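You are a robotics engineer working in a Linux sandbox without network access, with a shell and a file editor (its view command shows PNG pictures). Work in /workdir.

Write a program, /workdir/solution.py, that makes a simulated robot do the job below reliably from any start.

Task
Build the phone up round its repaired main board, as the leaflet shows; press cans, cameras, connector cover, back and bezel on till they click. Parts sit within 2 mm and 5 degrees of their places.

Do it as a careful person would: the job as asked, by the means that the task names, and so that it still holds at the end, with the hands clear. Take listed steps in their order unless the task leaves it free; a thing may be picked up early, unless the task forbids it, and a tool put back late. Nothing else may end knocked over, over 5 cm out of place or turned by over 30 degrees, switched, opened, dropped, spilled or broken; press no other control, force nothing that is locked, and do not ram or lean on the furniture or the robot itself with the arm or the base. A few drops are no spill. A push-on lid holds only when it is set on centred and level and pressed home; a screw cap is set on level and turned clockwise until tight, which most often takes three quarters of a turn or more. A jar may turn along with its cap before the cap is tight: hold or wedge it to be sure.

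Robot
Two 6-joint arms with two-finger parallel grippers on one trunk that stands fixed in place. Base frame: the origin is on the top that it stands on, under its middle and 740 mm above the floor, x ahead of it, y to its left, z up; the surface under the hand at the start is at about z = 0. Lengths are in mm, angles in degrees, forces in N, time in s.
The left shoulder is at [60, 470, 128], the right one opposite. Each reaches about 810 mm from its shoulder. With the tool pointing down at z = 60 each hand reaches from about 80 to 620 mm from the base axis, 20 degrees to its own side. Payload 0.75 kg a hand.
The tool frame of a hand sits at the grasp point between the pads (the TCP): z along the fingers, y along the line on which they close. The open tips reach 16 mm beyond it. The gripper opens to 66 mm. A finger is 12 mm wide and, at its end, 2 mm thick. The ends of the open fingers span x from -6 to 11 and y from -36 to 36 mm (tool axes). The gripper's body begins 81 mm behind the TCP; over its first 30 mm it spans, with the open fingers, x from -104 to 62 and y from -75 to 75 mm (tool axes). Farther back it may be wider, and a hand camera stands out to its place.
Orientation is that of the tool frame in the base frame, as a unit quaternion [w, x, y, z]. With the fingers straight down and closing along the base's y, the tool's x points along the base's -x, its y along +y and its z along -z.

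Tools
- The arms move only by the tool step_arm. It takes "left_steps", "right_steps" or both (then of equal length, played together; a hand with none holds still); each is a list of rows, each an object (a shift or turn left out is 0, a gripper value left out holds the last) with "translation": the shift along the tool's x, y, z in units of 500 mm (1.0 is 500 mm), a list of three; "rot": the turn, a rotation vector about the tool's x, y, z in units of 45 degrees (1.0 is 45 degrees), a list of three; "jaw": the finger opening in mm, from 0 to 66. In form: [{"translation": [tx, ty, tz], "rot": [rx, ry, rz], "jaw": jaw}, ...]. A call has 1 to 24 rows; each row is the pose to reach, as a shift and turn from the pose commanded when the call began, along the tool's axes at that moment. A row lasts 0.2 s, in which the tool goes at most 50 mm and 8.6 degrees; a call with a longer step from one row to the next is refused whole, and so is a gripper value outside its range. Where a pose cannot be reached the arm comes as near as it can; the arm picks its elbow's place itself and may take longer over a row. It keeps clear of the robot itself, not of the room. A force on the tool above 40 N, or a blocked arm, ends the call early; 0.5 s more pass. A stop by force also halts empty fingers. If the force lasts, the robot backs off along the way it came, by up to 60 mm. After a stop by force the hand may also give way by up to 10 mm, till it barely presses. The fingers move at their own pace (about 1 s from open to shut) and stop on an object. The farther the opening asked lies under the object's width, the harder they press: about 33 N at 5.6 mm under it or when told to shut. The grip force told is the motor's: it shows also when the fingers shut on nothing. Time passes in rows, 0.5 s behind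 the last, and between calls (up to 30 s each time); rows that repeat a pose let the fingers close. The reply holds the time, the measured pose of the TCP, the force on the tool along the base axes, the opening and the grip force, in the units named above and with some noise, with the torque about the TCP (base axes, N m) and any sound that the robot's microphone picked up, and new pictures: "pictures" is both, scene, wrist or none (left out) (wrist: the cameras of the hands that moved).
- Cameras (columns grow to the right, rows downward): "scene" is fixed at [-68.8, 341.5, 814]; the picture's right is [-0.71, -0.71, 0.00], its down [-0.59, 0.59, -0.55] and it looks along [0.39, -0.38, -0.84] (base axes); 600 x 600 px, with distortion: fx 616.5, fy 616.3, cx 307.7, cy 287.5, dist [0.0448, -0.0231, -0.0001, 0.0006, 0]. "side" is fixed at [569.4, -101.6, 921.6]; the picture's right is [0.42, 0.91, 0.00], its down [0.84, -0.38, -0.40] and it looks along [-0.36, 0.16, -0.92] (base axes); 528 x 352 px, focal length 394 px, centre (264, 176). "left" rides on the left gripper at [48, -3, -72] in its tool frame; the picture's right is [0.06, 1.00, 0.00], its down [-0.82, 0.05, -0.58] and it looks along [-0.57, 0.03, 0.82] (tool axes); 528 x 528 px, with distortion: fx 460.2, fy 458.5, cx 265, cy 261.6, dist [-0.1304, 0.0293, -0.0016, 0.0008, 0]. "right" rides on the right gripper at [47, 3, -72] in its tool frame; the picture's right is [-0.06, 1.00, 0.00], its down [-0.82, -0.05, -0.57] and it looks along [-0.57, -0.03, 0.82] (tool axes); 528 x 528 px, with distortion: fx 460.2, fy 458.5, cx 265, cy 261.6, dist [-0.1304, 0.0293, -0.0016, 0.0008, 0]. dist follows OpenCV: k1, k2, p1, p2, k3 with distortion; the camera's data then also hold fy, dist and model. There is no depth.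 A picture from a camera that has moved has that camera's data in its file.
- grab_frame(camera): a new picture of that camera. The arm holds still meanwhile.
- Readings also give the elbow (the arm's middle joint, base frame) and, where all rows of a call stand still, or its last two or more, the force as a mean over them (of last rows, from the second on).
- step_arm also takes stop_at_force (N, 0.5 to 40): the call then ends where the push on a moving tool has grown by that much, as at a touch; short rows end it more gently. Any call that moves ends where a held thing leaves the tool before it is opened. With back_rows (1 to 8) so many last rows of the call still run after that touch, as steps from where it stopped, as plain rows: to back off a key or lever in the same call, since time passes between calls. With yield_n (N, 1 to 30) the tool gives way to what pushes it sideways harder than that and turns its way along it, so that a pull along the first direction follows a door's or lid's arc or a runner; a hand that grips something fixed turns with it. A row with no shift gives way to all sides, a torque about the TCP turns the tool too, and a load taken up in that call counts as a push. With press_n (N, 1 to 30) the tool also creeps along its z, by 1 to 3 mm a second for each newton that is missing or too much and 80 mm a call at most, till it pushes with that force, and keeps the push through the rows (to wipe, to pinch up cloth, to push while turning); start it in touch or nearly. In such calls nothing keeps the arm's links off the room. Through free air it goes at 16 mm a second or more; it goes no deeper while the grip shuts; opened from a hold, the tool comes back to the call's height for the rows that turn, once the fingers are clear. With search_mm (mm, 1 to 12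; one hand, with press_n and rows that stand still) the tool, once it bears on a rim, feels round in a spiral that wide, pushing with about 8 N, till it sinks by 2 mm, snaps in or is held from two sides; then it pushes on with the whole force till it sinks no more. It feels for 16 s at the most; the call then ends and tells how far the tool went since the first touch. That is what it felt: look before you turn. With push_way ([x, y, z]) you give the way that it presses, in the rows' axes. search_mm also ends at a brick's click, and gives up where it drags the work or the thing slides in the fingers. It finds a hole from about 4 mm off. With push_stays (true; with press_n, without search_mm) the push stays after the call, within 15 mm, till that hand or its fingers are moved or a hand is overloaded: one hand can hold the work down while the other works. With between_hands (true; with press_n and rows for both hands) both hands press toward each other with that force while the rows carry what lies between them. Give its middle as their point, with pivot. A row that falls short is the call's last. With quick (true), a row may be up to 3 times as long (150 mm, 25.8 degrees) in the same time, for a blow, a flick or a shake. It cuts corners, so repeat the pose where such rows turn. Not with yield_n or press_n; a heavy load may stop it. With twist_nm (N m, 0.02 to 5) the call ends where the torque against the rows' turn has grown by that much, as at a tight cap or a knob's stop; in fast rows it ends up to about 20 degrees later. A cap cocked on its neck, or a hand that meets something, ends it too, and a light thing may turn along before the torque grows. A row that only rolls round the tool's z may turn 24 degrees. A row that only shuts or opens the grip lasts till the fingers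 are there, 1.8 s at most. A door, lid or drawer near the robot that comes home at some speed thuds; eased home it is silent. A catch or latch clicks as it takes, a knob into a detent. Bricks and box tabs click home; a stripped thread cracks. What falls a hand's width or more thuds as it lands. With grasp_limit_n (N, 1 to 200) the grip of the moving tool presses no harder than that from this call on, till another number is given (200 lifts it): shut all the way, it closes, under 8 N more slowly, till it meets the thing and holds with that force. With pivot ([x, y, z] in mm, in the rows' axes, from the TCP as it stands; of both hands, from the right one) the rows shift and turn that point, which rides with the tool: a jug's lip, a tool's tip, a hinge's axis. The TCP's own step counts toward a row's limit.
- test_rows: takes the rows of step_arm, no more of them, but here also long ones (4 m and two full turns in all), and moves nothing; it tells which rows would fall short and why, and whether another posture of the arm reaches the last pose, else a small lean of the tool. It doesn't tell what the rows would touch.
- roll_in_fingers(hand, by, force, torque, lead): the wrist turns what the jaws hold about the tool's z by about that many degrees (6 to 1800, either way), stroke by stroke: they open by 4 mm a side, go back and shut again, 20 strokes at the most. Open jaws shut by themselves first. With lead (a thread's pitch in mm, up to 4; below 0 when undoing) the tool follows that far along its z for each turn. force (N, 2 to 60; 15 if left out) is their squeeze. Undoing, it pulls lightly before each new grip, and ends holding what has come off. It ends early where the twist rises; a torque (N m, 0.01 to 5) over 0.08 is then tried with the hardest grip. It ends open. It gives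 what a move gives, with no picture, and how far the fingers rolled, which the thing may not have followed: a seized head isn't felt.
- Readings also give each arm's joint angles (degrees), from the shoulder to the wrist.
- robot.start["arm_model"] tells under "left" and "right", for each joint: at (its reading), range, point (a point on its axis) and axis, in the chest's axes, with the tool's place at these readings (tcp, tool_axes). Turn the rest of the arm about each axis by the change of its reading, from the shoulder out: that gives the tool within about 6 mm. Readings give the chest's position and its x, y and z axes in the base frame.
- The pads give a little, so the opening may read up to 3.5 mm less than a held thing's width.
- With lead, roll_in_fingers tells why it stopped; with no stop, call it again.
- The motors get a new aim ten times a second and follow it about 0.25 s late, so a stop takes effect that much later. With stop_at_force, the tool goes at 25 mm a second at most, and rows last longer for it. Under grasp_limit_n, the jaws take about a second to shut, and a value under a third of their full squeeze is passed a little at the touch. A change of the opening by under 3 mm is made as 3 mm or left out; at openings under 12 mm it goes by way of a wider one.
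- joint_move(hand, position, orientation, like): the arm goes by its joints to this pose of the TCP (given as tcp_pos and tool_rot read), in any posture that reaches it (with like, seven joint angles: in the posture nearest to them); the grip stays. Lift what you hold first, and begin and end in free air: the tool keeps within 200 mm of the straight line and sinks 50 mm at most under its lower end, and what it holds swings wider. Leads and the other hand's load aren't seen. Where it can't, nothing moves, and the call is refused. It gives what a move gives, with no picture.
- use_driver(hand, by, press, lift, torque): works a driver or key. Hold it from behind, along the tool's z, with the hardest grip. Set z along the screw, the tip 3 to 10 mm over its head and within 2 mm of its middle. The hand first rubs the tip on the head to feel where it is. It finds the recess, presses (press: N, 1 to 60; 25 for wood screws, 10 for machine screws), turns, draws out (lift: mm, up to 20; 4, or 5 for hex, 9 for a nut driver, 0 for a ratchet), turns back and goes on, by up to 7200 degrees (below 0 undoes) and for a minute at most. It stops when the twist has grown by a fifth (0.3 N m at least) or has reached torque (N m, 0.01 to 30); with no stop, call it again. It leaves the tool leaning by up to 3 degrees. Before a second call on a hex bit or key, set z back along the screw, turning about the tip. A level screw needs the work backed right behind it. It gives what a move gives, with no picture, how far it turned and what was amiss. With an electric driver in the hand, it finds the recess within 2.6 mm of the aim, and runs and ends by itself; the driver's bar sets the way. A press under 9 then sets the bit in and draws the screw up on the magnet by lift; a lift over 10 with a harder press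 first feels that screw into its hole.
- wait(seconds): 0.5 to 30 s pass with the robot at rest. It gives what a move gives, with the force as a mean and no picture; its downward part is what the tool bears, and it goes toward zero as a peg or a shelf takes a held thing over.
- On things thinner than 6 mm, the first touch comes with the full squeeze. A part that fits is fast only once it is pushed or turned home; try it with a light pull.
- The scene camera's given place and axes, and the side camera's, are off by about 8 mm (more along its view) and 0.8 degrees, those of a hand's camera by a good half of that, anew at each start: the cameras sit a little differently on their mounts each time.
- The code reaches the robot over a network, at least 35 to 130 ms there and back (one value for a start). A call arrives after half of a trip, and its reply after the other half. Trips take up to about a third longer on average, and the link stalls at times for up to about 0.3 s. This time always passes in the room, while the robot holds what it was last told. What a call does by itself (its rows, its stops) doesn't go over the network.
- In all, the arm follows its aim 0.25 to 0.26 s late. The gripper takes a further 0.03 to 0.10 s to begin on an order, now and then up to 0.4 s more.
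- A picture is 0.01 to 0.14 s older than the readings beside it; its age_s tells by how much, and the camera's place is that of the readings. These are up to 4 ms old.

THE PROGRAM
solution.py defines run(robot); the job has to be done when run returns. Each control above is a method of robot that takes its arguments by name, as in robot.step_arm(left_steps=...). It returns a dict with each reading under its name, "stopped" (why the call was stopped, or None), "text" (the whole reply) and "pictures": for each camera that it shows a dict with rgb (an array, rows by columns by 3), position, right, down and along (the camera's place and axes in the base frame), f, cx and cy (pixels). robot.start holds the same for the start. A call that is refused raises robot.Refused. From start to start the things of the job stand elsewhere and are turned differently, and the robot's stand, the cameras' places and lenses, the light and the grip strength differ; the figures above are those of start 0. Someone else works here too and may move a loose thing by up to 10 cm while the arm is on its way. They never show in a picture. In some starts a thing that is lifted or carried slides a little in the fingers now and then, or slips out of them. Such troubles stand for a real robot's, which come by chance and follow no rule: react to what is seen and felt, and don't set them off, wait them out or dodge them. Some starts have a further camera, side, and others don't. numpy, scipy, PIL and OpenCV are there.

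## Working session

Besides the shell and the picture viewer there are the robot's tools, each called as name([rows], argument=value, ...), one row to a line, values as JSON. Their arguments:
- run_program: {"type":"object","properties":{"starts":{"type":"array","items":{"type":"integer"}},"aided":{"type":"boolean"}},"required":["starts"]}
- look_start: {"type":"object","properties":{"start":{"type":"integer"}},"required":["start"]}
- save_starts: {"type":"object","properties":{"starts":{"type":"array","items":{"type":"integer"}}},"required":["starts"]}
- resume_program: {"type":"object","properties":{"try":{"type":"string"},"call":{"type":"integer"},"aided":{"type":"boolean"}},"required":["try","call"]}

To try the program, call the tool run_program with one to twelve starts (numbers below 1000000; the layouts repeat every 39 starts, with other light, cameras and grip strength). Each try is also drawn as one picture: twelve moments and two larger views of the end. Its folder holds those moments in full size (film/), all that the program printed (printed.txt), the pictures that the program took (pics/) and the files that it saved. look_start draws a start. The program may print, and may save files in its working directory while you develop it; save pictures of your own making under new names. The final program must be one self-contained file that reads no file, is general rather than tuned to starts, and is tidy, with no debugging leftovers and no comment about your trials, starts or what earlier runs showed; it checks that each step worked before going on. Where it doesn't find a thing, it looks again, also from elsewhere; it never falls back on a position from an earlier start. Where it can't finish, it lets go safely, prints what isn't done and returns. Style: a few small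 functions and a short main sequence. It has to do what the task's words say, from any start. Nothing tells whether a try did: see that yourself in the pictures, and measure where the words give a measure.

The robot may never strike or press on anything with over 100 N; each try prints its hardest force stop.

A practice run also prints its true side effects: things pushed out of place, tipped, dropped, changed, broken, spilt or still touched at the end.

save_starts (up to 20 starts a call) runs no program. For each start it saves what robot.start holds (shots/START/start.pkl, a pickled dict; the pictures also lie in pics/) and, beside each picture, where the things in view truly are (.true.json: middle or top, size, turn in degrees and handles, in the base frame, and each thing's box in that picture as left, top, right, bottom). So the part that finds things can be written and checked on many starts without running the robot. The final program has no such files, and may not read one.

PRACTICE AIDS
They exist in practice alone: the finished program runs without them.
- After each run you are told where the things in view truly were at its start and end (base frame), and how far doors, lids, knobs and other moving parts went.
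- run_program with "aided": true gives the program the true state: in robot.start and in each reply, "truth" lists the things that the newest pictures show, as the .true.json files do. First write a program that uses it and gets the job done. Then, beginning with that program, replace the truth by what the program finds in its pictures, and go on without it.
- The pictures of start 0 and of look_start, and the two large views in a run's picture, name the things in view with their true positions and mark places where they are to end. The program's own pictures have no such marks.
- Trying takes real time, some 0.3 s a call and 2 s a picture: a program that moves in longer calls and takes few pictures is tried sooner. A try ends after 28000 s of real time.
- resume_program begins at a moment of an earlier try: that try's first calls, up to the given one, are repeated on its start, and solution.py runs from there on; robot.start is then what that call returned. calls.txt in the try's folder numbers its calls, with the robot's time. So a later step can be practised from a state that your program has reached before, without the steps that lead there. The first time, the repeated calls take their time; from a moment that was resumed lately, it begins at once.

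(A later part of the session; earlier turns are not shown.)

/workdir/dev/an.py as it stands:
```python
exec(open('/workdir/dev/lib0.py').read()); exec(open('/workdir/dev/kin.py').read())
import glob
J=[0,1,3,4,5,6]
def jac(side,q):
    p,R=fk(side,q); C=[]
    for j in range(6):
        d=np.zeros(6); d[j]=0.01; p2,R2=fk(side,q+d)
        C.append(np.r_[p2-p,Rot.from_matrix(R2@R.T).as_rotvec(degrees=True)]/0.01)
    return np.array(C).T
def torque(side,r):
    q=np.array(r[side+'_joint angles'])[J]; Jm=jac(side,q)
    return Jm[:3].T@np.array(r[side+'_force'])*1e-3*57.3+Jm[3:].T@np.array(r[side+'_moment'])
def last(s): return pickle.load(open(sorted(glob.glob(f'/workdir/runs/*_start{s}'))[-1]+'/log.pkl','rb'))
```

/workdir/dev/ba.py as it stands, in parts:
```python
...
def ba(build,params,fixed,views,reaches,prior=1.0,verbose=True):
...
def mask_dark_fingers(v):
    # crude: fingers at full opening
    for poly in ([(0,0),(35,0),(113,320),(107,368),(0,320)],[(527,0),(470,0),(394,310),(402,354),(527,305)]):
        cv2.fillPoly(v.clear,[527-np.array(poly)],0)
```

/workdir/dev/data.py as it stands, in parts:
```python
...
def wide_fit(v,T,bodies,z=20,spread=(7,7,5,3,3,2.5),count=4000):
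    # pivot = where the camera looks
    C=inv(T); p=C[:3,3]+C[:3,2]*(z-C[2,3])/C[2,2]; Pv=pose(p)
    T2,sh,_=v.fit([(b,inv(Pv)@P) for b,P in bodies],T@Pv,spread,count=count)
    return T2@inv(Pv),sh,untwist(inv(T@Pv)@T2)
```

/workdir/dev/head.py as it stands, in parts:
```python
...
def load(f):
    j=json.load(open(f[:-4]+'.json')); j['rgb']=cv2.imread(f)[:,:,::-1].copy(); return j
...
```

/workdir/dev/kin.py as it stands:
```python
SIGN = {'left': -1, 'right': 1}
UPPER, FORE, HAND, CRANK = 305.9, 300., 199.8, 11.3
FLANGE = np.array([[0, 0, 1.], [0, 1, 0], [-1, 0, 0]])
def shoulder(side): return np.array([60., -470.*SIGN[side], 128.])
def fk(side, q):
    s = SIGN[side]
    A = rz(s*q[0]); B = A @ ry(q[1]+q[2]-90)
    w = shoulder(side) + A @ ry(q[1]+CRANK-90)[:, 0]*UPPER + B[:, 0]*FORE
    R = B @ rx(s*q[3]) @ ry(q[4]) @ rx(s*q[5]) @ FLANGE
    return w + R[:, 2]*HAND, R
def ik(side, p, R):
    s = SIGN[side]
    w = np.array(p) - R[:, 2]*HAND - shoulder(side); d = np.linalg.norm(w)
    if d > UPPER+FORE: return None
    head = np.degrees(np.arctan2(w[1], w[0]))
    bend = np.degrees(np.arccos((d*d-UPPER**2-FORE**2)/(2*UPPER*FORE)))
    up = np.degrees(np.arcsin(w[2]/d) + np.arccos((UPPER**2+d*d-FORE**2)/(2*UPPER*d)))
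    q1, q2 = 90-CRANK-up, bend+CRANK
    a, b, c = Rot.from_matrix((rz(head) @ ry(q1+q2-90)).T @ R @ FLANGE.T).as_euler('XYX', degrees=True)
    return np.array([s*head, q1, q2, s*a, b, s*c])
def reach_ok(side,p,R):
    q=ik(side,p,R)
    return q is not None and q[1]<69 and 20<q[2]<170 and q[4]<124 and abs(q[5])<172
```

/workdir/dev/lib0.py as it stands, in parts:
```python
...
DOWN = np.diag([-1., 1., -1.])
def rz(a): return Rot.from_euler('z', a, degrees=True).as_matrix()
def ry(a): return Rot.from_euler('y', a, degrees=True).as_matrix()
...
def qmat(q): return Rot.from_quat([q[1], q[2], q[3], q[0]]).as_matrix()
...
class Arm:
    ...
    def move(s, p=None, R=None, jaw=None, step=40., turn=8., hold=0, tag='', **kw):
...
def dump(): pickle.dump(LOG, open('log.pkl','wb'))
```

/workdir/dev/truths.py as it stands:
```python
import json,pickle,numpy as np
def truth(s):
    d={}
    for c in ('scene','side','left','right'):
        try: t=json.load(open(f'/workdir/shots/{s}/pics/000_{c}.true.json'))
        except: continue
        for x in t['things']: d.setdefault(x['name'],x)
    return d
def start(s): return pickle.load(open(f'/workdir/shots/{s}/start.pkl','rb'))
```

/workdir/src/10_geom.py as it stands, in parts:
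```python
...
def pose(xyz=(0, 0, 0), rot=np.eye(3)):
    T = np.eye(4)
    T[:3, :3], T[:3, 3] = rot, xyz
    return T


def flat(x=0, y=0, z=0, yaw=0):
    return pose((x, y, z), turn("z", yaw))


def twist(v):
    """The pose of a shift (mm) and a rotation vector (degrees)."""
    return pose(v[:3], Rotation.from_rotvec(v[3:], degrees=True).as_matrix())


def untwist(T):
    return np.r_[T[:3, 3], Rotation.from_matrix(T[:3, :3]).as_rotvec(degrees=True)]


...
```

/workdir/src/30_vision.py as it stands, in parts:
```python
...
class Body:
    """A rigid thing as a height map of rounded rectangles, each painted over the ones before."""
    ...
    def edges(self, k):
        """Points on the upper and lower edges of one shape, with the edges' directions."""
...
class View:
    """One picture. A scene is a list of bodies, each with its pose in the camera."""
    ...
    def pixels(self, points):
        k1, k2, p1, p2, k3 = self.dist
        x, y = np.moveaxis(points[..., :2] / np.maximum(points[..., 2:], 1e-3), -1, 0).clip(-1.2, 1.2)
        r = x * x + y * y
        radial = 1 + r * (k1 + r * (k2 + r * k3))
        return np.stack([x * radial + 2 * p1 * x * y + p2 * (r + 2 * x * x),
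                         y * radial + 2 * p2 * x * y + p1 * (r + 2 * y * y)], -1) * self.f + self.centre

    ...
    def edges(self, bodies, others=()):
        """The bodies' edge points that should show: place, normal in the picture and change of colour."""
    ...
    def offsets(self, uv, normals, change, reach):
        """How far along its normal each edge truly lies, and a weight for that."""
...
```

```bash
cd /workdir; python3 - <<'E'
exec(open('dev/an.py').read())
np.set_printoptions(precision=2,suppress=True,linewidth=200)
L=pickle.load(open('runs/010_start1/log.pkl','rb'))
print(L[-1]['r']['text'])
P=[]
for l in L[:48]:
    r=l['r']; q=ik('left',r['left_tcp_pos'],qmat(r['left_tool_rot'])); qc=ik('left',l['cp'],l['cR'])
    print(l['tag'][:4],r['clock'],r['left_tcp_pos'],np.array(r['left_joint angles'])[J],q-qc,r['left_force'])
E
```

```text
clock: 133.2
left_tcp_pos: [300.2, 62.9, 66.7]
left_tool_rot: [0.085, 0.701, 0.702, -0.09]
left_force: [-8.0, 11.2, -2.0]
left_mean force: [-7.04, 11.03, -1.95]
left_moment: [-0.07, -0.11, 0.0]
left_opening: 20.2
left_gripper_force: 0.1
left_joint angles: [56.0, 20.5, 0.0, 94.7, 10.2, 53.7, -39.3]
left_elbow: [150.0, 337.1, 388.0]
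right_tcp_pos: [351.9, -48.1, 231.8]
right_tool_rot: [-0.002, -0.001, 1.0, -0.002]
right_force: [0.6, 0.1, -0.7]
right_mean force: [0.1, 0.08, 0.25]
right_moment: [-0.02, 0.03, 0.01]
right_opening: 66.1
right_gripper_force: 0.1
right_joint angles: [55.3, 38.6, 0.0, 30.7, 0.2, 111.1, 55.2]
right_elbow: [193.1, -277.9, 325.0]
left joints allow a turn about the tool's z of: [130.0, -210.0]
chest position: [-0.1, -0.0, 128.2]
chest axes: [[1.0, 0.0, 0.0], [0.0, 1.0, 0.0], [0.0, 0.0, 1.0]]
 3.6 [298.1, 63.8, 69.1] [ 56.2  20.   95.   10.   53.8 -38.8] [ 0.03 -0.2   0.35 -0.38  0.7   0.52] [-8.2, 13.2, 0.4]
w20 29.1 [298.9, 61.2, 68.9] [ 56.3  20.3  94.6  10.1  53.6 -38.9] [ 0.1   0.14 -0.11 -0.28  0.58  0.37] [-1.4, 2.0, 2.3]
tiny 30.3 [298.8, 61.2, 68.8] [ 56.3  20.3  94.6  10.1  53.6 -38.9] [ 0.11  0.14 -0.08 -0.28  0.55  0.38] [-1.8, 2.4, 0.8]
tiny 31.4 [298.8, 61.1, 68.7] [ 56.3  20.3  94.6  10.1  53.6 -38.9] [ 0.11  0.16 -0.1  -0.28  0.55  0.38] [-1.6, 3.3, 0.7]
tiny 32.6 [298.8, 61.1, 68.7] [ 56.3  20.3  94.6  10.1  53.6 -38.9] [ 0.12  0.16 -0.1  -0.28  0.54  0.39] [-1.0, 1.6, 0.6]
tiny 33.8 [298.8, 61.1, 68.6] [ 56.3  20.3  94.6  10.1  53.6 -38.9] [ 0.11  0.17 -0.09 -0.28  0.53  0.38] [-0.9, 1.6, 2.2]
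tiny 34.9 [298.8, 61.1, 68.5] [ 56.3  20.4  94.6  10.1  53.6 -38.9] [ 0.12  0.18 -0.08 -0.28  0.51  0.38] [-1.0, 2.0, 1.3]
tiny 36.1 [298.8, 61.1, 68.5] [ 56.3  20.4  94.6  10.1  53.6 -38.9] [ 0.11  0.18 -0.09 -0.28  0.51  0.38] [-1.1, 1.2, 2.1]
tiny 37.2 [298.8, 61.1, 68.4] [ 56.3  20.4  94.6  10.1  53.6 -38.9] [ 0.12  0.18 -0.07 -0.28  0.5   0.38] [-1.1, 2.6, 1.6]
tiny 38.4 [298.8, 61.1, 68.4] [ 56.3  20.4  94.6  10.1  53.6 -38.9] [ 0.11  0.19 -0.08 -0.28  0.5   0.37] [-0.1, 1.1, 0.8]
tiny 39.5 [298.7, 61.0, 68.2] [ 56.3  20.4  94.6  10.1  53.6 -38.9] [ 0.14  0.21 -0.06 -0.28  0.46  0.39] [-1.1, 3.1, 0.4]
tiny 40.7 [298.7, 60.9, 68.1] [ 56.3  20.4  94.6  10.1  53.6 -38.9] [ 0.14  0.23 -0.08 -0.28  0.46  0.39] [-0.7, 1.5, 1.2]
tiny 41.8 [298.6, 60.9, 68.1] [ 56.3  20.4  94.6  10.1  53.6 -38.9] [ 0.16  0.22 -0.06 -0.28  0.45  0.41] [-0.8, 1.4, 1.4]
tiny 43.0 [298.6, 60.9, 68.0] [ 56.3  20.4  94.6  10.1  53.6 -38.9] [ 0.14  0.29 -0.17 -0.27  0.6   0.4 ] [-0.9, 2.5, 1.0]
tiny 44.2 [298.6, 60.9, 68.0] [ 56.3  20.4  94.6  10.1  53.6 -38.9] [ 0.14  0.29 -0.16 -0.27  0.59  0.4 ] [-0.1, 2.4, 0.9]
tiny 45.3 [298.6, 60.9, 67.9] [ 56.3  20.4  94.6  10.1  53.6 -38.9] [ 0.14  0.3  -0.16 -0.26  0.58  0.4 ] [-1.5, 1.5, 1.1]
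tiny 46.5 [298.6, 60.9, 67.8] [ 56.3  20.4  94.6  10.1  53.6 -38.9] [ 0.14  0.3  -0.15 -0.26  0.56  0.4 ] [-0.3, 1.9, 1.1]
tiny 47.6 [298.6, 60.9, 67.8] [ 56.3  20.4  94.6  10.1  53.6 -38.9] [ 0.14  0.31 -0.15 -0.26  0.56  0.39] [-0.9, 1.3, 0.8]
tiny 48.8 [298.6, 60.9, 67.7] [ 56.3  20.4  94.6  10.1  53.6 -38.9] [ 0.14  0.31 -0.14 -0.26  0.55  0.39] [-0.4, 1.1, 0.8]
tiny 49.9 [298.6, 60.9, 67.7] [ 56.3  20.5  94.6  10.1  53.6 -38.9] [ 0.14  0.31 -0.14 -0.26  0.55  0.39] [-0.5, 1.3, 0.7]
tiny 51.1 [298.8, 61.0, 67.6] [ 56.3  20.5  94.6  10.1  53.6 -38.9] [ 0.12  0.32 -0.14 -0.25  0.54  0.36] [-1.9, 1.7, 1.4]
tiny 52.2 [298.8, 61.0, 67.6] [ 56.3  20.5  94.6  10.1  53.6 -38.9] [ 0.11  0.33 -0.14 -0.25  0.54  0.35] [-1.4, 0.8, 0.8]
tiny 53.4 [298.8, 61.0, 67.5] [ 56.3  20.5  94.6  10.1  53.6 -38.9] [ 0.12  0.33 -0.13 -0.25  0.52  0.35] [-1.2, 0.4, 0.8]
tiny 54.6 [298.8, 61.0, 67.5] [ 56.3  20.5  94.6  10.1  53.6 -38.9] [ 0.11  0.33 -0.13 -0.25  0.52  0.35] [-1.3, 1.2, 0.6]
tiny 55.7 [298.8, 61.0, 67.5] [ 56.3  20.5  94.6  10.1  53.6 -38.9] [ 0.12  0.33 -0.13 -0.25  0.52  0.35] [-0.1, 0.5, 1.2]
tiny 56.9 [298.7, 61.0, 67.4] [ 56.3  20.5  94.6  10.1  53.6 -38.9] [ 0.12  0.33 -0.11 -0.25  0.5   0.36] [-0.2, 1.7, 0.1]
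tiny 58.0 [298.7, 61.0, 67.4] [ 56.3  20.5  94.6  10.1  53.6 -38.9] [ 0.13  0.33 -0.1  -0.25  0.5   0.36] [-0.8, 0.4, 2.0]
tiny 59.2 [298.7, 61.0, 67.3] [ 56.3  20.5  94.6  10.2  53.6 -38.9] [ 0.12  0.34 -0.1  -0.25  0.48  0.35] [-0.4, 1.9, 0.4]
tiny 60.3 [298.7, 61.0, 67.3] [ 56.3  20.5  94.6  10.2  53.6 -38.9] [ 0.13  0.34 -0.1  -0.25  0.48  0.36] [-0.5, 1.1, 1.3]
tiny 61.5 [298.7, 61.0, 67.3] [ 56.3  20.5  94.6  10.2  53.6 -38.9] [ 0.12  0.34 -0.1  -0.25  0.48  0.35] [-0.5, 0.8, 0.1]
tiny 62.7 [298.7, 61.0, 67.2] [ 56.3  20.5  94.6  10.2  53.6 -38.9] [ 0.13  0.35 -0.09 -0.24  0.47  0.35] [-1.8, 1.2, 0.9]
tiny 63.8 [298.7, 61.0, 67.2] [ 56.3  20.5  94.6  10.2  53.6 -38.9] [ 0.12  0.35 -0.09 -0.24  0.47  0.35] [-0.6, 0.8, 0.7]
smal 65.0 [298.7, 61.0, 67.2] [ 56.3  20.5  94.6  10.2  53.6 -38.9] [ 0.13  0.35 -0.06 -0.24  0.43  0.35] [-2.2, 2.2, 0.2]
smal 66.1 [298.8, 61.0, 67.2] [ 56.3  20.5  94.6  10.2  53.6 -38.9] [ 0.1   0.34 -0.06 -0.24  0.44  0.32] [-1.4, 1.7, -0.2]
smal 67.3 [299.2, 61.2, 67.2] [ 56.2  20.5  94.6  10.2  53.6 -39.1] [ 0.05  0.41 -0.24 -0.06  0.67  0.04] [-2.0, 0.9, -1.3]
smal 68.4 [299.2, 61.3, 67.1] [ 56.2  20.5  94.6  10.2  53.6 -39.1] [-0.08  0.43 -0.2  -0.03  0.64 -0.11] [1.8, -2.7, 0.4]
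smal 69.6 [299.1, 61.7, 66.9] [ 56.2  20.5  94.6  10.2  53.6 -39.1] [-0.12  0.4  -0.19 -0.02  0.66 -0.16] [2.1, -3.5, 0.9]
smal 70.8 [299.0, 61.8, 66.8] [ 56.2  20.5  94.6  10.2  53.6 -39.1] [-0.02  0.35 -0.05 -0.17  0.57  0.01] [0.9, -2.3, 0.8]
smal 71.9 [299.0, 61.9, 66.7] [ 56.2  20.5  94.7  10.2  53.6 -39.1] [ 0.04  0.38 -0.07 -0.18  0.55  0.08] [1.2, -3.5, 0.3]
smal 73.1 [299.0, 61.9, 66.7] [ 56.2  20.5  94.7  10.2  53.6 -39.1] [ 0.04  0.3   0.1  -0.17  0.47  0.05] [-1.7, 2.4, -0.3]
smal 74.2 [299.0, 61.9, 66.7] [ 56.2  20.5  94.7  10.2  53.6 -39.1] [ 0.04  0.32  0.   -0.18  0.54  0.07] [-0.8, 1.5, -0.1]
smal 75.4 [299.0, 61.9, 66.7] [ 56.2  20.5  94.7  10.2  53.6 -39.1] [-0.03  0.37 -0.02 -0.16  0.53 -0.02] [2.1, -1.6, 0.5]
smal 76.5 [298.9, 62.0, 66.7] [ 56.2  20.5  94.7  10.2  53.6 -39.1] [-0.03  0.35 -0.01 -0.16  0.54 -0.01] [1.8, -2.1, 0.5]
smal 77.7 [298.9, 62.0, 66.7] [ 56.2  20.5  94.7  10.2  53.6 -39.1] [ 0.03  0.33  0.05 -0.17  0.49  0.05] [-1.2, 1.5, -0.8]
smal 78.8 [298.9, 62.0, 66.7] [ 56.2  20.5  94.7  10.2  53.7 -39.1] [-0.01  0.36  0.03 -0.16  0.49 -0.  ] [-0.7, 0.7, -0.3]
smal 80.0 [299.0, 62.1, 66.7] [ 56.2  20.5  94.7  10.2  53.7 -39.1] [ 0.02  0.26  0.24 -0.17  0.36  0.19] [-1.1, 0.5, -1.0]
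smal 81.2 [299.0, 62.1, 66.7] [ 56.2  20.5  94.7  10.2  53.7 -39.1] [ 0.06  0.32  0.06 -0.2   0.47  0.26] [-0.5, 0.6, -0.7]
smal 82.3 [299.0, 62.1, 66.8] [ 56.2  20.5  94.7  10.2  53.7 -39.1] [ 0.01  0.49 -0.14 -0.18  0.62  0.21] [-0.2, 0.5, -1.0]
```

```bash
cd /workdir; python3 - <<'E'
exec(open('dev/an.py').read())
np.set_printoptions(precision=3,suppress=True,linewidth=200)
L=pickle.load(open('runs/010_start1/log.pkl','rb'))
def tq(side,r):
    q=ik(side,r[side+'_tcp_pos'],qmat(r[side+'_tool_rot'])); Jm=jac(side,q)
    return Jm[:3].T@np.array(r.get(side+'_mean force',r[side+'_force']))*1e-3*57.3+Jm[3:].T@np.array(r[side+'_moment'])
Q=np.array([ik('left',l['r']['left_tcp_pos'],qmat(l['r']['left_tool_rot'])) for l in L]); U=np.array([ik('left',l['cp'],l['cR']) for l in L]); T=np.array([tq('left',l['r']) for l in L]); t=np.array([l['r']['clock'] for l in L])
for j in range(6):
    m=slice(32,None); A=np.c_[(U-Q)[m,j],np.ones(len(U[m]))]; c,*_=np.linalg.lstsq(A,T[m,j],rcond=None); print(j,'kp,off',c,'res',np.std(T[m,j]-A@c),'range',T[m,j].min(),T[m,j].max())
for k in range(62,92): print((U-Q)[k],T[k],Q[k]-Q[k-1])
# friction at move ends
for s in (1,5,10,18):
  L=pickle.load(open(f'runs/011_start{s}/log.pkl','rb'))
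  for side in ('left','right'):
    X=[];prev=None
    for l in L:
        if l['side']!=side: continue
        q=np.array(l['r'][side+'_joint angles'])[J]
        if prev is not None and not l['r']['stopped']: X.append(np.r_[q-prev,tq(side,l['r'])])
        prev=q
    X=np.array(X); print(s,side,'+',np.array([np.median(X[X[:,j]>3,6+j]) for j in range(6)]),'-',np.array([np.median(X[X[:,j]<-3,6+j]) for j in range(6)]),'sd',np.array([np.std((X[:,6+j]*np.sign(X[:,j]))[abs(X[:,j])>3]) for j in range(6)]))
E
```

```text
0 kp,off [-1.629  0.143] res 0.20375408765894534 range -0.5840396276373694 0.5381370017073306
1 kp,off [2.03  0.886] res 0.7006540609997404 range -1.4036839826371814 1.6348103809241241
2 kp,off [-6.6   0.61] res 1.0764430358280535 range -4.070519511917982 4.695768296646409
3 kp,off [ 0.198 -0.026] res 0.09165059621943634 range -0.3098556209194885 0.17332553944645757
4 kp,off [1.937 1.27 ] res 0.7789953278108008 range -2.023178474699373 2.497122909100165
5 kp,off [-0.072 -0.001] res 0.02037480443477326 range -0.054725809792015995 0.04011550453586854
[-0.014 -0.581  0.433  0.188 -0.83  -0.088] [-0.061 -1.379 -3.324  0.143 -1.574 -0.034] [-0.022 -0.005  0.121  0.035  0.003 -0.048]
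[ 0.123 -0.542  0.063  0.108 -0.527  0.14 ] [-0.077  0.418  0.273 -0.    -0.093  0.037] [ 0.011 -0.01   0.015 -0.002 -0.007  0.011]
[ 0.089 -0.174 -0.021  0.155 -0.801  0.038] [ 0.196  0.235  1.26  -0.03   0.905  0.006] [-0.004  0.024 -0.038 -0.001  0.014 -0.001]
[ 0.178 -0.638  0.224  0.103 -0.599  0.187] [-0.322 -0.479 -1.725 -0.04  -1.025 -0.032] [ 0.004 -0.024  0.038  0.001 -0.014  0.001]
[ 0.15  -0.293 -0.277  0.089 -0.442  0.191] [ 0.156  1.245  2.527 -0.106  1.     0.024] [ 0.007  0.006 -0.031 -0.005  0.023  0.014]
[ 0.239 -0.429  0.033  0.09  -0.628  0.252] [-0.375  0.834  1.222 -0.192  0.361 -0.021] [ 0.007 -0.002 -0.039 -0.007  0.039  0.017]
[ 0.203 -0.564  0.458  0.137 -0.907  0.147] [-0.584 -1.268 -3.587  0.029 -1.727 -0.034] [ 0.062 -0.017  0.07  -0.007 -0.062  0.057]
[-0.024 -0.345 -0.075  0.151 -0.562 -0.036] [-0.015 -0.351 -0.768 -0.002 -0.33  -0.016] [ 0.     0.008  0.008  0.002 -0.016 -0.004]
[-0.03  -0.255 -0.439  0.102 -0.404  0.016] [ 0.376  1.628  3.1   -0.069  1.225  0.011] [-0.007 -0.033  0.018  0.014  0.129 -0.003]
[-0.079 -0.479  0.032  0.149 -0.639 -0.094] [0.5   1.151 1.579 0.083 0.46  0.027] [-0.073  0.019 -0.093  0.007  0.085 -0.065]
[-0.074 -0.382  0.111  0.189 -0.813 -0.219] [ 0.201 -0.382 -1.341  0.14  -0.494  0.003] [-0.012 -0.004  0.005 -0.015  0.002  0.077]
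[ 0.239 -0.396  0.273  0.127 -0.897  0.189] [-0.315 -0.773 -1.541  0.01  -0.467 -0.026] [ 0.005  0.009  0.022  0.006 -0.146 -0.094]
[ 0.173 -0.484  0.351  0.142 -0.875  0.118] [-0.539 -1.184 -2.473 -0.06  -0.954 -0.055] [ 0.037  0.017 -0.007 -0.007 -0.017  0.038]
[ 0.072 -0.313 -0.116  0.141 -0.569 -0.017] [-0.138  1.41   3.207 -0.233  1.374  0.009] [ 0.153 -0.015  0.044 -0.049 -0.052  0.254]
[-0.199 -0.51   0.274  0.219 -0.714 -0.273] [ 0.238 -0.156 -0.513  0.09  -0.287  0.01 ] [-0.058  0.015 -0.043  0.027  0.036 -0.149]
[-0.185 -0.565  0.18   0.215 -0.556 -0.396] [ 0.49   0.439  0.201  0.171 -0.226  0.022] [-0.095  0.017 -0.09  -0.006  0.074  0.083]
[ 0.209 -0.77   0.653  0.153 -0.884 -0.017] [-0.373 -0.914 -3.282  0.089 -1.874 -0.024] [-0.004 -0.03   0.069  0.006 -0.038 -0.013]
[-0.036 -0.379  0.047  0.186 -0.632 -0.242] [ 0.305  0.917  1.944 -0.041  0.712  0.014] [ 0.    -0.008 -0.008 -0.002  0.016  0.004]
[ 0.033 -0.119  0.137  0.216 -0.988 -0.244] [0.288 0.069 1.212 0.029 1.066 0.01 ] [-0.004  0.016 -0.046 -0.003  0.03   0.003]
[ 0.105 -0.34  -0.12   0.133 -0.53  -0.055] [ 0.177  1.49   3.295 -0.136  1.418  0.033] [ 0.007  0.006 -0.031 -0.005  0.023  0.014]
[ 0.06  -0.322  0.279  0.2   -0.933 -0.2  ] [ 0.313 -0.457 -0.74   0.173 -0.141  0.036] [ 0.    -0.008 -0.008 -0.002  0.016  0.004]
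[ 0.095 -0.31   0.374  0.206 -1.043 -0.184] [-0.18  -0.768 -1.003  0.04  -0.092  0.03 ] [-0.004  0.032 -0.029  0.001 -0.002 -0.005]
[ 0.012 -0.252  0.197  0.211 -0.913 -0.25 ] [-0.06  -0.818 -0.889  0.044 -0.048  0.005] [ 0.     0.008  0.008  0.002 -0.016 -0.004]
[ 0.177 -0.582  0.272  0.101 -0.815  0.162] [-0.557 -1.404 -4.071  0.086 -2.023 -0.044] [ 0.088 -0.084  0.395  0.054 -0.193 -0.142]
[-0.022 -0.485 -0.298  0.212 -0.443 -0.029] [ 0.03   1.369  2.078 -0.106  0.623  0.031] [ 0.047  0.019 -0.059 -0.142  0.157  0.137]
[-0.051 -0.188 -0.06   0.167 -0.839 -0.108] [0.304 0.317 1.331 0.03  1.09  0.018] [-0.047 -0.035  0.042  0.137 -0.124 -0.129]
[-0.038 -0.415 -0.236  0.132 -0.445 -0.095] [ 0.538  1.635  3.239 -0.041  1.337  0.019] [-0.262  0.068 -0.11   0.036  0.084 -0.189]
[ 0.091 -0.526  0.144  0.275 -0.742 -0.084] [ 0.146  0.903  1.769 -0.099  0.812  0.002] [ 0.047  0.014 -0.079 -0.159  0.068  0.14 ]
[ 0.159 -0.171 -0.039  0.157 -0.799  0.027] [ 0.044 -0.083  0.644 -0.074  0.762 -0.004] [-0.051 -0.003  0.012  0.139 -0.126 -0.134]
[ 0.222  0.072 -0.615  0.11  -0.353  0.094] [ 0.217  1.603  4.696 -0.31   2.497 -0.028] [ 0.023 -0.048  0.007 -0.026 -0.091  0.114]
1 left + [-0.171  1.669 -4.763 -0.037  2.613 -0.044] - [ 0.204 -0.301  5.296 -0.057 -2.469  0.038] sd [0.575 1.117 1.003 0.303 2.381 0.038]
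1 right + [-0.33   1.145 -4.807  0.055  1.778 -0.05 ] - [-0.164 -0.103  5.198  0.105 -2.82   0.037] sd [0.926 1.473 3.422 0.328 2.432 0.032]
5 left + [-0.489  1.55  -5.11  -0.207  3.109 -0.023] - [ 0.358 -0.092  5.435  0.063 -3.14   0.035] sd [0.827 1.811 2.885 0.258 2.679 0.036]
5 right + [-0.286  1.312 -4.604  0.024  2.425 -0.052] - [-0.144 -0.293  5.05  -0.054 -2.483  0.034] sd [0.73  1.248 1.404 0.279 2.162 0.04 ]
10 left + [ 0.154  1.438 -5.131 -0.003  3.373 -0.035] - [ 0.353 -0.333  5.553  0.054 -2.689  0.038] sd [0.613 1.195 2.758 0.255 3.187 0.031]
10 right + [-0.177  1.778 -5.496 -0.015  3.356 -0.035] - [ 0.423 -0.201  6.036 -0.073 -2.991  0.042] sd [0.635 1.442 3.082 0.256 2.834 0.031]
18 left + [-0.183  1.053 -5.031 -0.285  2.84  -0.027] - [ 0.22  -0.154  5.155  0.192 -3.043  0.036] sd [0.787 1.368 2.438 0.274 2.89  0.028]
18 right + [-0.568  1.165 -4.667 -0.077  2.127 -0.04 ] - [ 0.313 -0.26   4.847 -0.075 -2.504  0.024] sd [0.718 0.935 1.227 0.272 2.679 0.029]
```

```bash
cd /workdir; python3 - <<'E'
exec(open('dev/an.py').read())
np.set_printoptions(precision=3,suppress=True,linewidth=200)
L=pickle.load(open('runs/010_start1/log.pkl','rb'))
def tq(side,r):
    q=ik(side,r[side+'_tcp_pos'],qmat(r[side+'_tool_rot'])); Jv=jac(side,q)[:3]*1e-3*57.3
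    return -np.linalg.solve(Jv[:,:3],Jv@Jv.T@np.array(r.get(side+'_mean force',r[side+'_force'])))
Q=np.array([ik('left',l['r']['left_tcp_pos'],qmat(l['r']['left_tool_rot'])) for l in L]); U=np.array([ik('left',l['cp'],l['cR']) for l in L]); T=np.array([tq('left',l['r']) for l in L]); t=np.array([l['r']['clock'] for l in L])
for j in range(3):
    m=slice(32,None); A=np.c_[(U-Q)[m,j],np.ones(len(U[m]))]; c,*_=np.linalg.lstsq(A,T[m,j],rcond=None); print(j,'kp,off',c,'res',np.std(T[m,j]-A@c),'range',T[m,j].min(),T[m,j].max())
F=np.array([np.r_[l['r']['left_mean force'],l['r']['left_moment']] for l in L[32:]]); A=np.c_[(U-Q)[32:],np.ones(len(F))]; c=np.linalg.lstsq(A,F,rcond=None)[0]; print(c,np.std(F-A@c,0))
print(jac('left',Q[-1]))
for s in (1,5,10,18):
  L=pickle.load(open(f'runs/011_start{s}/log.pkl','rb'))
  for side in ('left','right'):
    X=[];prev=None
    for l in L:
        if l['side']!=side: continue
        q=np.array(l['r'][side+'_joint angles'])[J]
        if prev is not None and not l['r']['stopped']: X.append(np.r_[q-prev,tq(side,l['r'])])
        prev=q
    X=np.array(X); print(s,side,'+',np.array([np.median(X[X[:,j]>3,6+j]) for j in range(3)]),'-',np.array([np.median(X[X[:,j]<-3,6+j]) for j in range(3)]),'sd',np.array([np.std((X[:,6+j]*np.sign(X[:,j]))[abs(X[:,j])>3]) for j in range(3)]))
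E
```

```text
0 kp,off [ 2.049 -0.178] res 0.2521045228859963 range -0.6771550792265393 0.7501715694931836
1 kp,off [-0.331 -0.241] res 0.6379862032459966 range -1.4350437956171487 1.099701185777195
2 kp,off [ 9.669 -0.914] res 1.5636379234087707 range -6.5931873455893095 5.960272285120901
[[ -4.023  11.62   -2.251  -0.319  -0.116   0.051]
 [ -0.978   1.114   7.123   0.694   0.382  -0.138]
 [  9.839 -14.945   7.372   0.336   0.128  -0.094]
 [  5.688  -3.219   1.995   0.725   0.469  -0.2  ]
 [ -0.433   0.037  -1.156  -0.806  -0.685   0.169]
 [  7.606  -9.685   3.067   0.477   0.297  -0.191]
 [ -2.125   1.407   1.119  -0.374  -0.386   0.092]] [1.64  2.269 0.785 0.097 0.067 0.029]
[[-7.106 -0.599 -3.14  -2.169 -2.211  0.   ]
 [-4.192  0.887  4.654 -1.72   2.618  0.   ]
 [-0.    -8.235 -5.432  0.451 -0.647 -0.   ]
 [ 0.     0.829  0.829 -0.506  0.773  0.007]
 [-0.     0.559  0.559  0.75   0.613  0.246]
 [-1.    -0.    -0.     0.427 -0.161  0.969]]
1 left + [ 0.126 -0.301  7.455] - [-0.4   -0.881 -7.917] sd [0.669 0.734 2.388]
1 right + [0.438 0.401 7.105] - [-0.05  -1.309 -7.254] sd [1.055 1.039 5.57 ]
5 left + [ 0.523 -0.049  7.867] - [-0.342 -1.391 -8.419] sd [0.858 1.057 5.099]
5 right + [0.399 0.502 6.706] - [ 0.055 -1.134 -7.305] sd [0.787 0.733 2.887]
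10 left + [-0.183  0.161  7.872] - [-0.386 -1.188 -8.405] sd [0.632 0.684 4.65 ]
10 right + [ 0.17  -0.006  7.89 ] - [-0.559 -1.289 -9.187] sd [0.65  0.743 5.772]
18 left + [0.247 0.517 7.998] - [-0.224 -1.439 -7.71 ] sd [0.819 0.77  4.641]
18 right + [0.758 0.236 6.847] - [-0.335 -1.42  -6.727] sd [0.809 0.832 2.399]
```

```bash
cd /workdir; cat > src/20_models.py <<'E'
# ---------------------------------------------------------------- the kit (mm; y runs to the phone's top)

TABLE, MAT, PINK, WHITE = (90, 115, 95), (200, 195, 180), (185, 112, 122), (232, 230, 222)
STEEL, SHINY, TIN, FLOOR = (140, 140, 142), (185, 183, 178), (140, 140, 135), (92, 96, 100)
DARK, BLACK, GREY, LENS = (42, 42, 42), (22, 22, 22), (80, 80, 82), (30, 35, 65)
BLUE, NAVY, TEAL, CYAN = (45, 60, 175), (35, 58, 90), (40, 80, 88), (50, 138, 143)
GOLD, ORANGE, RED, GREEN = (190, 140, 40), (205, 125, 40), (200, 45, 50), (45, 95, 58)
BOTH = (-1, 1)


def box(w, h, top, colour, x=0, y=0, r=0):
    return x, y, w, h, r, top, colour


def disc(d, top, colour, x=0, y=0):
    return x, y, d, d, d / 2, top, colour


JIG = Body(0, [
    box(111.7, 195.7, 8, STEEL, r=8), box(51, 128, 22, BLACK),
    *[disc(7.2, 9.8, SHINY, 46 * u, 86 * v) for u in BOTH for v in BOTH],
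    *[box(7, 13.5, 24.7, BLUE, 36.2 * u, y, .8) for u in BOTH for y in (62, -12)],
    *[box(35.5, 9.2, 26.2, BLUE, 0, 79.2 * v, .8) for v in BOTH]])
FRAME = Body(22.5, [
    box(63.5, 147.3, 31.4, TEAL, r=5.4), box(57.5, 141.3, 25.1, FLOOR, r=3.3),
    *[box(21.8, 9, 27.3, DARK, 18 * u, 66.2) for u in BOTH], box(57.5, 1.5, 27.3, DARK, y=61.9),
    *[box(57.5, 1.5, top, DARK, y=y) for y, top in ((20.8, 30.3), (-33.7, 30.2), (-50.5, 27.3))],
    *[box(1.4, 54.5, 30.3, DARK, 28.2 * u, -6.45) for u in BOTH], box(1.5, 20, 27.3, DARK, -5.25, -60.7),
    disc(14.3, 26.4, DARK, -17, -42.1), disc(10.5, 25.1, FLOOR, -17, -42.1),
    box(22.6, 15.3, 27.7, SHINY, 16.3, -42.2)])
SHAPES = {
    "main board": [
        box(56.7, 38, 1.5, NAVY, r=2), box(7.1, 11.2, 4.7, GREY, 21.5, 12.5, .5),
        box(15, 15, 1.9, SHINY, -19, 8.9), box(13.2, 13.2, 1.6, NAVY, -19, 8.9),
        box(12.5, 12.5, 1.9, SHINY, -19, -8.1), box(10.7, 10.7, 1.6, NAVY, -19, -8.1),
        box(6.4, 2.2, 1.8, GOLD, -19, 8.9), box(5.1, 2.2, 1.8, GOLD, -19, -8.1),
        box(17.9, 20, 2.1, SHINY, 1, 5), box(15.6, 17.6, 2, DARK, 1, 5),
        box(9.9, 11.9, 2.1, SHINY, 20, -4), box(7.6, 9.6, 2, DARK, 20, -4),
        box(17.8, 4.9, 2.1, GOLD, 1, -13.5), box(15.6, 2.6, 2, DARK, 1, -13.5)],
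    "large can": [box(19.9, 21.4, 2.4, TIN), *[disc(1, 2.4, DARK, 5 * u, 6 * v) for u in BOTH for v in BOTH]],
    "small can": [box(11.8, 13.3, 2.4, TIN), disc(1, 2.4, DARK)],
    "large camera": [box(12.4, 12.4, 3.6, DARK), box(12.4, 12.4, 3.8, TIN), disc(9.4, 4.1, DARK)],
    "small camera": [box(10, 10, 3.3, DARK), box(9.8, 9.8, 3.5, GOLD), disc(7.5, 3.9, DARK)],
    "connector cover": [box(20, 6.9, 2.2, ORANGE)],
    "coin motor": [disc(9.9, 3.5, TIN), disc(7.1, 3.6, RED)],
    "earpiece": [box(12.7, 6.8, 3.8, SHINY), box(9.5, 3.5, 3.9, DARK)],
    "charging board": [box(32.5, 18.7, .9, GREEN, r=2.2), box(8.5, 6.8, 3.5, SHINY, -11, -5.2, 1),
                       box(11.1, 4, 1.2, DARK, 7, 4.1)],
    "loudspeaker": [box(21.9, 18.5, 4.7, DARK, r=2.8), box(15.1, 11.2, 4.9, TIN), box(11, 7, 5, GREY)],
    "battery": [box(53, 51.5, 4.1, WHITE, r=1.5), box(52.7, 7.7, 4.1, GOLD, y=21.6)],
    "coil plate": [box(53.7, 51.8, .7, DARK, r=1), disc(43.6, .9, ORANGE), disc(19.7, .9, DARK)],
    "SIM carrier": [box(23.2, 13, 1.4, TIN, -1, r=2), box(12.4, 9, 1.5, WHITE, -1), box(7.9, 6.3, 1.5, GOLD, -1.6),
                    box(2.4, 14.9, 2.2, TEAL, 11.3)],
    "back": [box(60.3, 144.4, 1, CYAN, r=5), disc(8.8, 1, DARK, -19, 50.3), disc(7, 1, DARK, -19, 33.3)],
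    "bezel": [box(16.8, 32.9, 2.1, BLACK, r=2.6), disc(12.2, 2.4, TIN, y=8.5), disc(9.7, 2.4, LENS, y=8.5),
              disc(9, 2.4, TIN, y=-8.5), disc(6.5, 2.4, LENS, y=-8.5)]}
# Per hand: the width of its mat, and for each part its place on the mat and the size of its rest.
RESTS = {
    "left": (169.9, {
        "main board": (-35, -85, 41, 18), "earpiece": (48, 35, 7.8, 15.8), "coin motor": (45, -85, 15.9, 6.8),
        "loudspeaker": (-40, 90, 27.9, 9.9), "charging board": (30, 90, 39.9, 9.9),
        "large can": (-45, -20, 27.9, 10.8), "small can": (0, -20, 19.8, 7.9),
        "connector cover": (48, -20, 8.8, 15.8), "large camera": (-45, 35, 17.8, 7.8),
        "small camera": (0, 35, 15.8, 6.8)}),
    "right": (189.9, {
        "back": (45, -30, 30, 100), "battery": (-50, -80, 31, 31), "coil plate": (-50, 0, 31, 31),
        "SIM carrier": (-62, 85, 14.8, 21.8), "bezel": (10, 90, 8.9, 39.8)})}
REST_TOP = 13
MATS = {side: Body(0, [box(width, 249.9, 5, MAT, r=6.3),
                       *[box(w, h, REST_TOP, PINK, x, y, .5) for x, y, w, h in rests.values()]])
        for side, (width, rests) in RESTS.items()}
BODIES = {name: Body(0, shapes) for name, shapes in SHAPES.items()}
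E
mv src/20_models.py src/35_models.py
cat > dev/head.py <<'E'
import cv2, json, pickle, glob, time, sys
import numpy as np
from numpy.linalg import inv, norm
from scipy.spatial.transform import Rotation
np.set_printoptions(precision=2,suppress=True,linewidth=200)
EDGE_NOISE=1.5
for _f in sorted(glob.glob('/workdir/src/[1-8]*.py')): exec(compile(open(_f).read(),_f,'exec'))
def load(f):
    j=json.load(open(f[:-4]+'.json')); j['rgb']=cv2.imread(f)[:,:,::-1].copy(); return j
def overlay(view,bodies,others=(),crop=None,sc=3,reach=2.5):
    P,n,c,_=view.edges(bodies,others); uv=view.pixels(P); d,w=view.offsets(uv,n,c,reach) if len(uv) else ([],[])
    im=cv2.resize(view.raw if hasattr(view,'raw') else view.rgb,None,fx=sc,fy=sc,interpolation=cv2.INTER_CUBIC); im=np.clip(255*(im.clip(0)/255.)**0.65,0,255).astype(np.uint8)
    for p,dd,ww in zip(uv,d,w):
        q=tuple(np.round((p+.5)*sc-.5).astype(int)); col=(0,255,0) if ww>.2 and abs(dd)<.6 else (255,255,0) if ww>.2 and abs(dd)<1.2 else (255,0,0)
        cv2.rectangle(im,q,(q[0]+(sc>2),q[1]+(sc>2)),col,-1)
    im=im[::-1,::-1]
    if crop: im=im[crop[1]*sc:crop[3]*sc,crop[0]*sc:crop[2]*sc]
    return im
def save(ims,cols=None,f='/workdir/dev/m.png'):
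    cols=cols or len(ims); H=max(i.shape[0] for i in ims);W=max(i.shape[1] for i in ims); rows=(len(ims)+cols-1)//cols
    M=np.zeros((rows*H,cols*W,3),np.uint8)
    for k,i in enumerate(ims): M[k//cols*H:k//cols*H+i.shape[0],k%cols*W:k%cols*W+i.shape[1]]=i
    cv2.imwrite(f,M[:,:,::-1])
E
cat > dev/e5.py <<'E'
def run(robot):
    L = Arm(robot,'left')
    T={t['name']:t for t in robot.start['truth']}
    c=np.array(T['small shield can']['centre'],float)
    L.move([c[0],c[1],150],DOWN,hold=1)
    L.move([c[0],c[1],70],rz(-60)@ry(-5)@DOWN,hold=1,pictures='wrist',tag='a')
    u0=ik('left',L.cp,L.cR); b=np.array([.25,1.1,.5,.25,.4,.4])
    def go(k,hold,tag):
        p,R=fk('left',u0+b*k); L.move(p,R,hold=hold,pictures='wrist',tag=tag)
    for k in np.r_[0:3:.2,3:-2:-.2,-2:1.01:.2]: go(k,0,'stair')
    go(3,2,'edge')
    for k in (2,2,2.6,2.6,1.4,1.4,2.8,2.8,1.2,1.2,2,2): go(k,15,'creep')
    for k in (5,3,1,3,-1,1,3.4,2.4,1,2,3.3,2.3): go(k,1,'pulse')
    dump()
E
cat dev/lib0.py dev/kin.py dev/e5.py > solution.py
```

```text
(no output)
```

run_program(starts=[1,10,18], aided=true)

```text
start 1: the program ran to its end; ended at 105 s after 83 calls; force stops 0; side effects: none; picture: runs/012_start1/film.png
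truly, at the start (base frame, mm): repaired main board middle [245.0, 223.0, 16.0], turned -103.0 degrees; phone earpiece middle [344.0, 116.0, 15.0], turned -103.0 degrees; coin motor middle [227.0, 145.0, 15.0], turned -103.0 degrees; loudspeaker box middle [416.0, 190.0, 16.0], turned -103.0 degrees; small charging board middle [401.0, 121.0, 15.0], turned -103.0 degrees; flat phone battery middle [242.0, -165.0, 15.0], turned -102.0 degrees; charging coil plate middle [320.0, -182.0, 13.0], turned -102.0 degrees; sim card carrier middle [406.0, -188.0, 15.0], turned -102.0 degrees; large shield can middle [310.0, 218.0, 14.0], turned -103.0 degrees; small shield can middle [300.0, 174.0, 14.0], turned -103.0 degrees; connector cover middle [290.0, 128.0, 14.0], turned -103.0 degrees; large camera middle [364.0, 206.0, 15.0], turned -103.0 degrees; small camera middle [354.0, 163.0, 15.0], turned -103.0 degrees; teal phone back middle [271.0, -269.0, 14.0], turned -102.0 degrees; camera bezel middle [396.0, -259.0, 14.0], turned -102.0 degrees; open phone frame middle [308.0, 0.0, 27.0], turned -90.0 degrees
truly, at the end (base frame, mm): repaired main board middle [245.0, 223.0, 16.0], turned -103.0 degrees; phone earpiece middle [344.0, 116.0, 15.0], turned -103.0 degrees; coin motor middle [227.0, 145.0, 15.0], turned -103.0 degrees; loudspeaker box middle [416.0, 190.0, 16.0], turned -103.0 degrees; small charging board middle [401.0, 121.0, 15.0], turned -103.0 degrees; flat phone battery middle [242.0, -165.0, 15.0], turned -102.0 degrees; charging coil plate middle [320.0, -182.0, 13.0], turned -102.0 degrees; sim card carrier middle [406.0, -188.0, 15.0], turned -102.0 degrees; large shield can middle [310.0, 219.0, 14.0], turned -103.0 degrees; small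 shield can middle [300.0, 174.0, 14.0], turned -103.0 degrees; connector cover middle [290.0, 128.0, 14.0], turned -103.0 degrees; large camera middle [364.0, 206.0, 15.0], turned -103.0 degrees; small camera middle [354.0, 163.0, 15.0], turned -103.0 degrees; teal phone back middle [271.0, -269.0, 14.0], turned -102.0 degrees; camera bezel middle [396.0, -259.0, 14.0], turned -102.0 degrees; small parts board middle [320.0, 170.0, 7.0], turned -103.0 degrees

start 10: the program ran to its end; ended at 112 s after 83 calls; force stops 0; side effects: none; picture: runs/012_start10/film.png
truly, at the start (base frame, mm): repaired main board middle [238.0, 176.0, 16.0], turned -78.0 degrees; phone earpiece middle [373.0, 120.0, 15.0], turned -78.0 degrees; coin motor middle [255.0, 98.0, 15.0], turned -78.0 degrees; loudspeaker box middle [408.0, 217.0, 16.0], turned -78.0 degrees; small charging board middle [423.0, 149.0, 15.0], turned -78.0 degrees; flat phone battery middle [246.0, -150.0, 15.0], turned -82.0 degrees; charging coil plate middle [325.0, -139.0, 13.0], turned -82.0 degrees; sim card carrier middle [408.0, -116.0, 15.0], turned -82.0 degrees; large shield can middle [300.0, 199.0, 14.0], turned -78.0 degrees; small shield can middle [309.0, 155.0, 14.0], turned -78.0 degrees; connector cover middle [319.0, 108.0, 14.0], turned -78.0 degrees; large camera middle [353.0, 211.0, 15.0], turned -78.0 degrees; small camera middle [363.0, 167.0, 15.0], turned -78.0 degrees; teal phone back middle [308.0, -238.0, 14.0], turned -82.0 degrees; camera bezel middle [422.0, -187.0, 14.0], turned -82.0 degrees; open phone frame middle [358.0, 0.0, 27.0], turned -90.0 degrees
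truly, at the end (base frame, mm): repaired main board middle [240.0, 176.0, 16.0], turned -81.0 degrees; phone earpiece middle [373.0, 120.0, 15.0], turned -78.0 degrees; coin motor middle [255.0, 98.0, 15.0], turned -78.0 degrees; loudspeaker box middle [408.0, 217.0, 16.0], turned -78.0 degrees; small charging board middle [422.0, 149.0, 15.0], turned -78.0 degrees; flat phone battery middle [246.0, -150.0, 15.0], turned -82.0 degrees; charging coil plate middle [325.0, -139.0, 13.0], turned -82.0 degrees; sim card carrier middle [408.0, -116.0, 15.0], turned -82.0 degrees; large shield can middle [300.0, 199.0, 14.0], turned -78.0 degrees; small shield can middle [309.0, 155.0, 14.0], turned -78.0 degrees; connector cover middle [319.0, 108.0, 14.0], turned -78.0 degrees; large camera middle [353.0, 211.0, 15.0], turned -78.0 degrees; teal phone back middle [308.0, -238.0, 14.0], turned -82.0 degrees; camera bezel middle [422.0, -187.0, 14.0], turned -82.0 degrees; small parts board middle [328.0, 159.0, 7.0], turned -78.0 degrees; open phone frame middle [358.0, 0.0, 27.0], turned -90.0 degrees

start 18: the program ran to its end; ended at 106 s after 83 calls; force stops 0; side effects: none; picture: runs/012_start18/film.png
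truly, at the start (base frame, mm): repaired main board middle [219.0, 218.0, 16.0], turned -96.0 degrees; phone earpiece middle [330.0, 123.0, 15.0], turned -96.0 degrees; coin motor middle [211.0, 139.0, 15.0], turned -96.0 degrees; loudspeaker box middle [394.0, 205.0, 16.0], turned -96.0 degrees; small charging board middle [386.0, 135.0, 15.0], turned -96.0 degrees; flat phone battery middle [181.0, -217.0, 15.0], turned -93.0 degrees; charging coil plate middle [261.0, -222.0, 13.0], turned -93.0 degrees; sim card carrier middle [347.0, -215.0, 15.0], turned -93.0 degrees; large shield can middle [285.0, 221.0, 14.0], turned -96.0 degrees; small shield can middle [280.0, 177.0, 14.0], turned -96.0 degrees; connector cover middle [275.0, 129.0, 14.0], turned -96.0 degrees; large camera middle [340.0, 216.0, 15.0], turned -96.0 degrees; small camera middle [335.0, 171.0, 15.0], turned -96.0 degrees; teal phone back middle [226.0, -315.0, 14.0], turned -93.0 degrees; camera bezel middle [347.0, -287.0, 14.0], turned -93.0 degrees; open phone frame middle [308.0, -50.0, 27.0], turned -90.0 degrees
truly, at the end (base frame, mm): repaired main board middle [219.0, 218.0, 16.0], turned -96.0 degrees; phone earpiece middle [330.0, 123.0, 15.0], turned -96.0 degrees; coin motor middle [211.0, 139.0, 15.0], turned -96.0 degrees; loudspeaker box middle [394.0, 205.0, 16.0], turned -96.0 degrees; small charging board middle [386.0, 135.0, 15.0], turned -96.0 degrees; flat phone battery middle [181.0, -217.0, 15.0], turned -93.0 degrees; charging coil plate middle [261.0, -222.0, 13.0], turned -93.0 degrees; sim card carrier middle [347.0, -215.0, 15.0], turned -93.0 degrees; large shield can middle [285.0, 221.0, 14.0], turned -96.0 degrees; small shield can middle [280.0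, 177.0, 14.0], turned -96.0 degrees; connector cover middle [275.0, 129.0, 14.0], turned -96.0 degrees; large camera middle [340.0, 216.0, 15.0], turned -96.0 degrees; small camera middle [335.0, 171.0, 15.0], turned -96.0 degrees; teal phone back middle [226.0, -315.0, 14.0], turned -93.0 degrees; camera bezel middle [347.0, -287.0, 14.0], turned -93.0 degrees; small parts board middle [300.0, 175.0, 7.0], turned -96.0 degrees
```

```bash
cd /workdir; cat > dev/t.py <<'E'
exec(open('dev/head.py').read()); exec(open('dev/an.py').read()); exec(open('dev/data.py').read()); exec(open('dev/ba.py').read())
np.set_printoptions(precision=2,suppress=True,linewidth=220)
out={}
for s in (1,10,18):
    L=[l for l in last(s) if l['tag']]; t=truth(s); o=t['repaired main board']; W=flat(*o['centre'][:2],0,o['yaw'])@flat(35,85)
    B=[(MATS['left'],np.eye(4))]+[(BODIES[n],flat(x,y,13)) for n,(x,y,w,h) in RESTS['left'][1].items() if n!='main board']
    rows=[];prev=None
    for l in L:
        v=View(l['r']['pictures']['left']); mask_dark_fingers(v)
        if prev is None: T,sh,_=wide_fit(v,inv(v.given)@W,B,13); T,sh,_=wide_fit(v,T,B,13,count=0); 
        else: T,sh,_=wide_fit(v,inv(v.given)@prev[0]@prev[1],B,13,(2,2,2,1,1,1),count=0)
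        prev=(v.given,T); r=l['r']
        rows.append(dict(tag=l['tag'],t=r['clock'],u=ik('left',l['cp'],l['cR']),q=ik('left',r['left_tcp_pos'],qmat(r['left_tool_rot'])),qj=np.array(r['left_joint angles'])[J],C=W@inv(T),G=v.given,sh=sh,F=r['left_force'],tool=pose(r['left_tcp_pos'],qmat(r['left_tool_rot']))))
    out[s]=rows
pickle.dump(out,open('/tmp/id.pkl','wb'))
E
time python3 dev/t.py; cat > dev/t2.py <<'E'
exec(open('dev/head.py').read()); exec(open('dev/an.py').read())
np.set_printoptions(precision=2,suppress=True,linewidth=220)
out=pickle.load(open('/tmp/id.pkl','rb'))
W=np.full((900,1500,3),255,np.uint8)
for c,(s,R) in enumerate(out.items()):
    M=np.mean([untwist(inv(R[0]['G'])@R[0]['tool']) for r in R],0); M=twist(M); A=R[0]['G']@inv(R[0]['C'])
    # true camera motion -> joints; align so that mean equals readings
    Tt=[r['C']@M for r in R]; d=np.mean([untwist(inv(T)@r['tool']) for T,r in zip(Tt,R)],0); Tt=[T@twist(d) for T in Tt]
    qv=np.array([ik('left',T[:3,3],T[:3,:3]) for T in Tt]); q=np.array([r['q'] for r in R]); u=np.array([r['u'] for r in R]); qj=np.array([r['qj'] for r in R])
    e=np.array([T[:3,3]-r['tool'][:3,3] for T,r in zip(Tt,R)])
    print(s,'share',np.mean([r['sh'] for r in R]),'pos step noise',np.std(np.diff(e,axis=0),0)/1.41,'joint',np.std(np.diff(qv-q,axis=0),0)/1.41,np.std(np.diff(qv-qj,axis=0),0)/1.41)
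    b=np.array([.25,1.1,.5,.25,.4,.4])
    for j in range(6):
        for arr,col in ((u,(0,0,0)),(q,(255,0,0)),(qv,(0,150,0))):
            y=(arr[:,j]-u[0,j])/b[j]; pts=np.c_[c*500+np.arange(len(y))*6,j*150+105-y*18].astype(np.int32); cv2.polylines(W,[pts],False,col,1,cv2.LINE_AA)
save([W])
E
python3 dev/t2.py
```

```text
1 share 0.7421723373566573 pos step noise [0.11 0.11 0.12] joint [0.03 0.04 0.05 0.06 0.06 0.09] [0.03 0.03 0.03 0.04 0.03 0.05]
10 share 0.7260486476250638 pos step noise [0.09 0.11 0.13] joint [0.03 0.04 0.05 0.07 0.08 0.1 ] [0.03 0.03 0.04 0.05 0.05 0.06]
18 share 0.8006447798490012 pos step noise [0.14 0.13 0.21] joint [0.03 0.04 0.05 0.06 0.07 0.07] [0.02 0.04 0.03 0.04 0.04 0.04]
real	0m14.357s
user	0m13.140s
sys	0m0.842s
```

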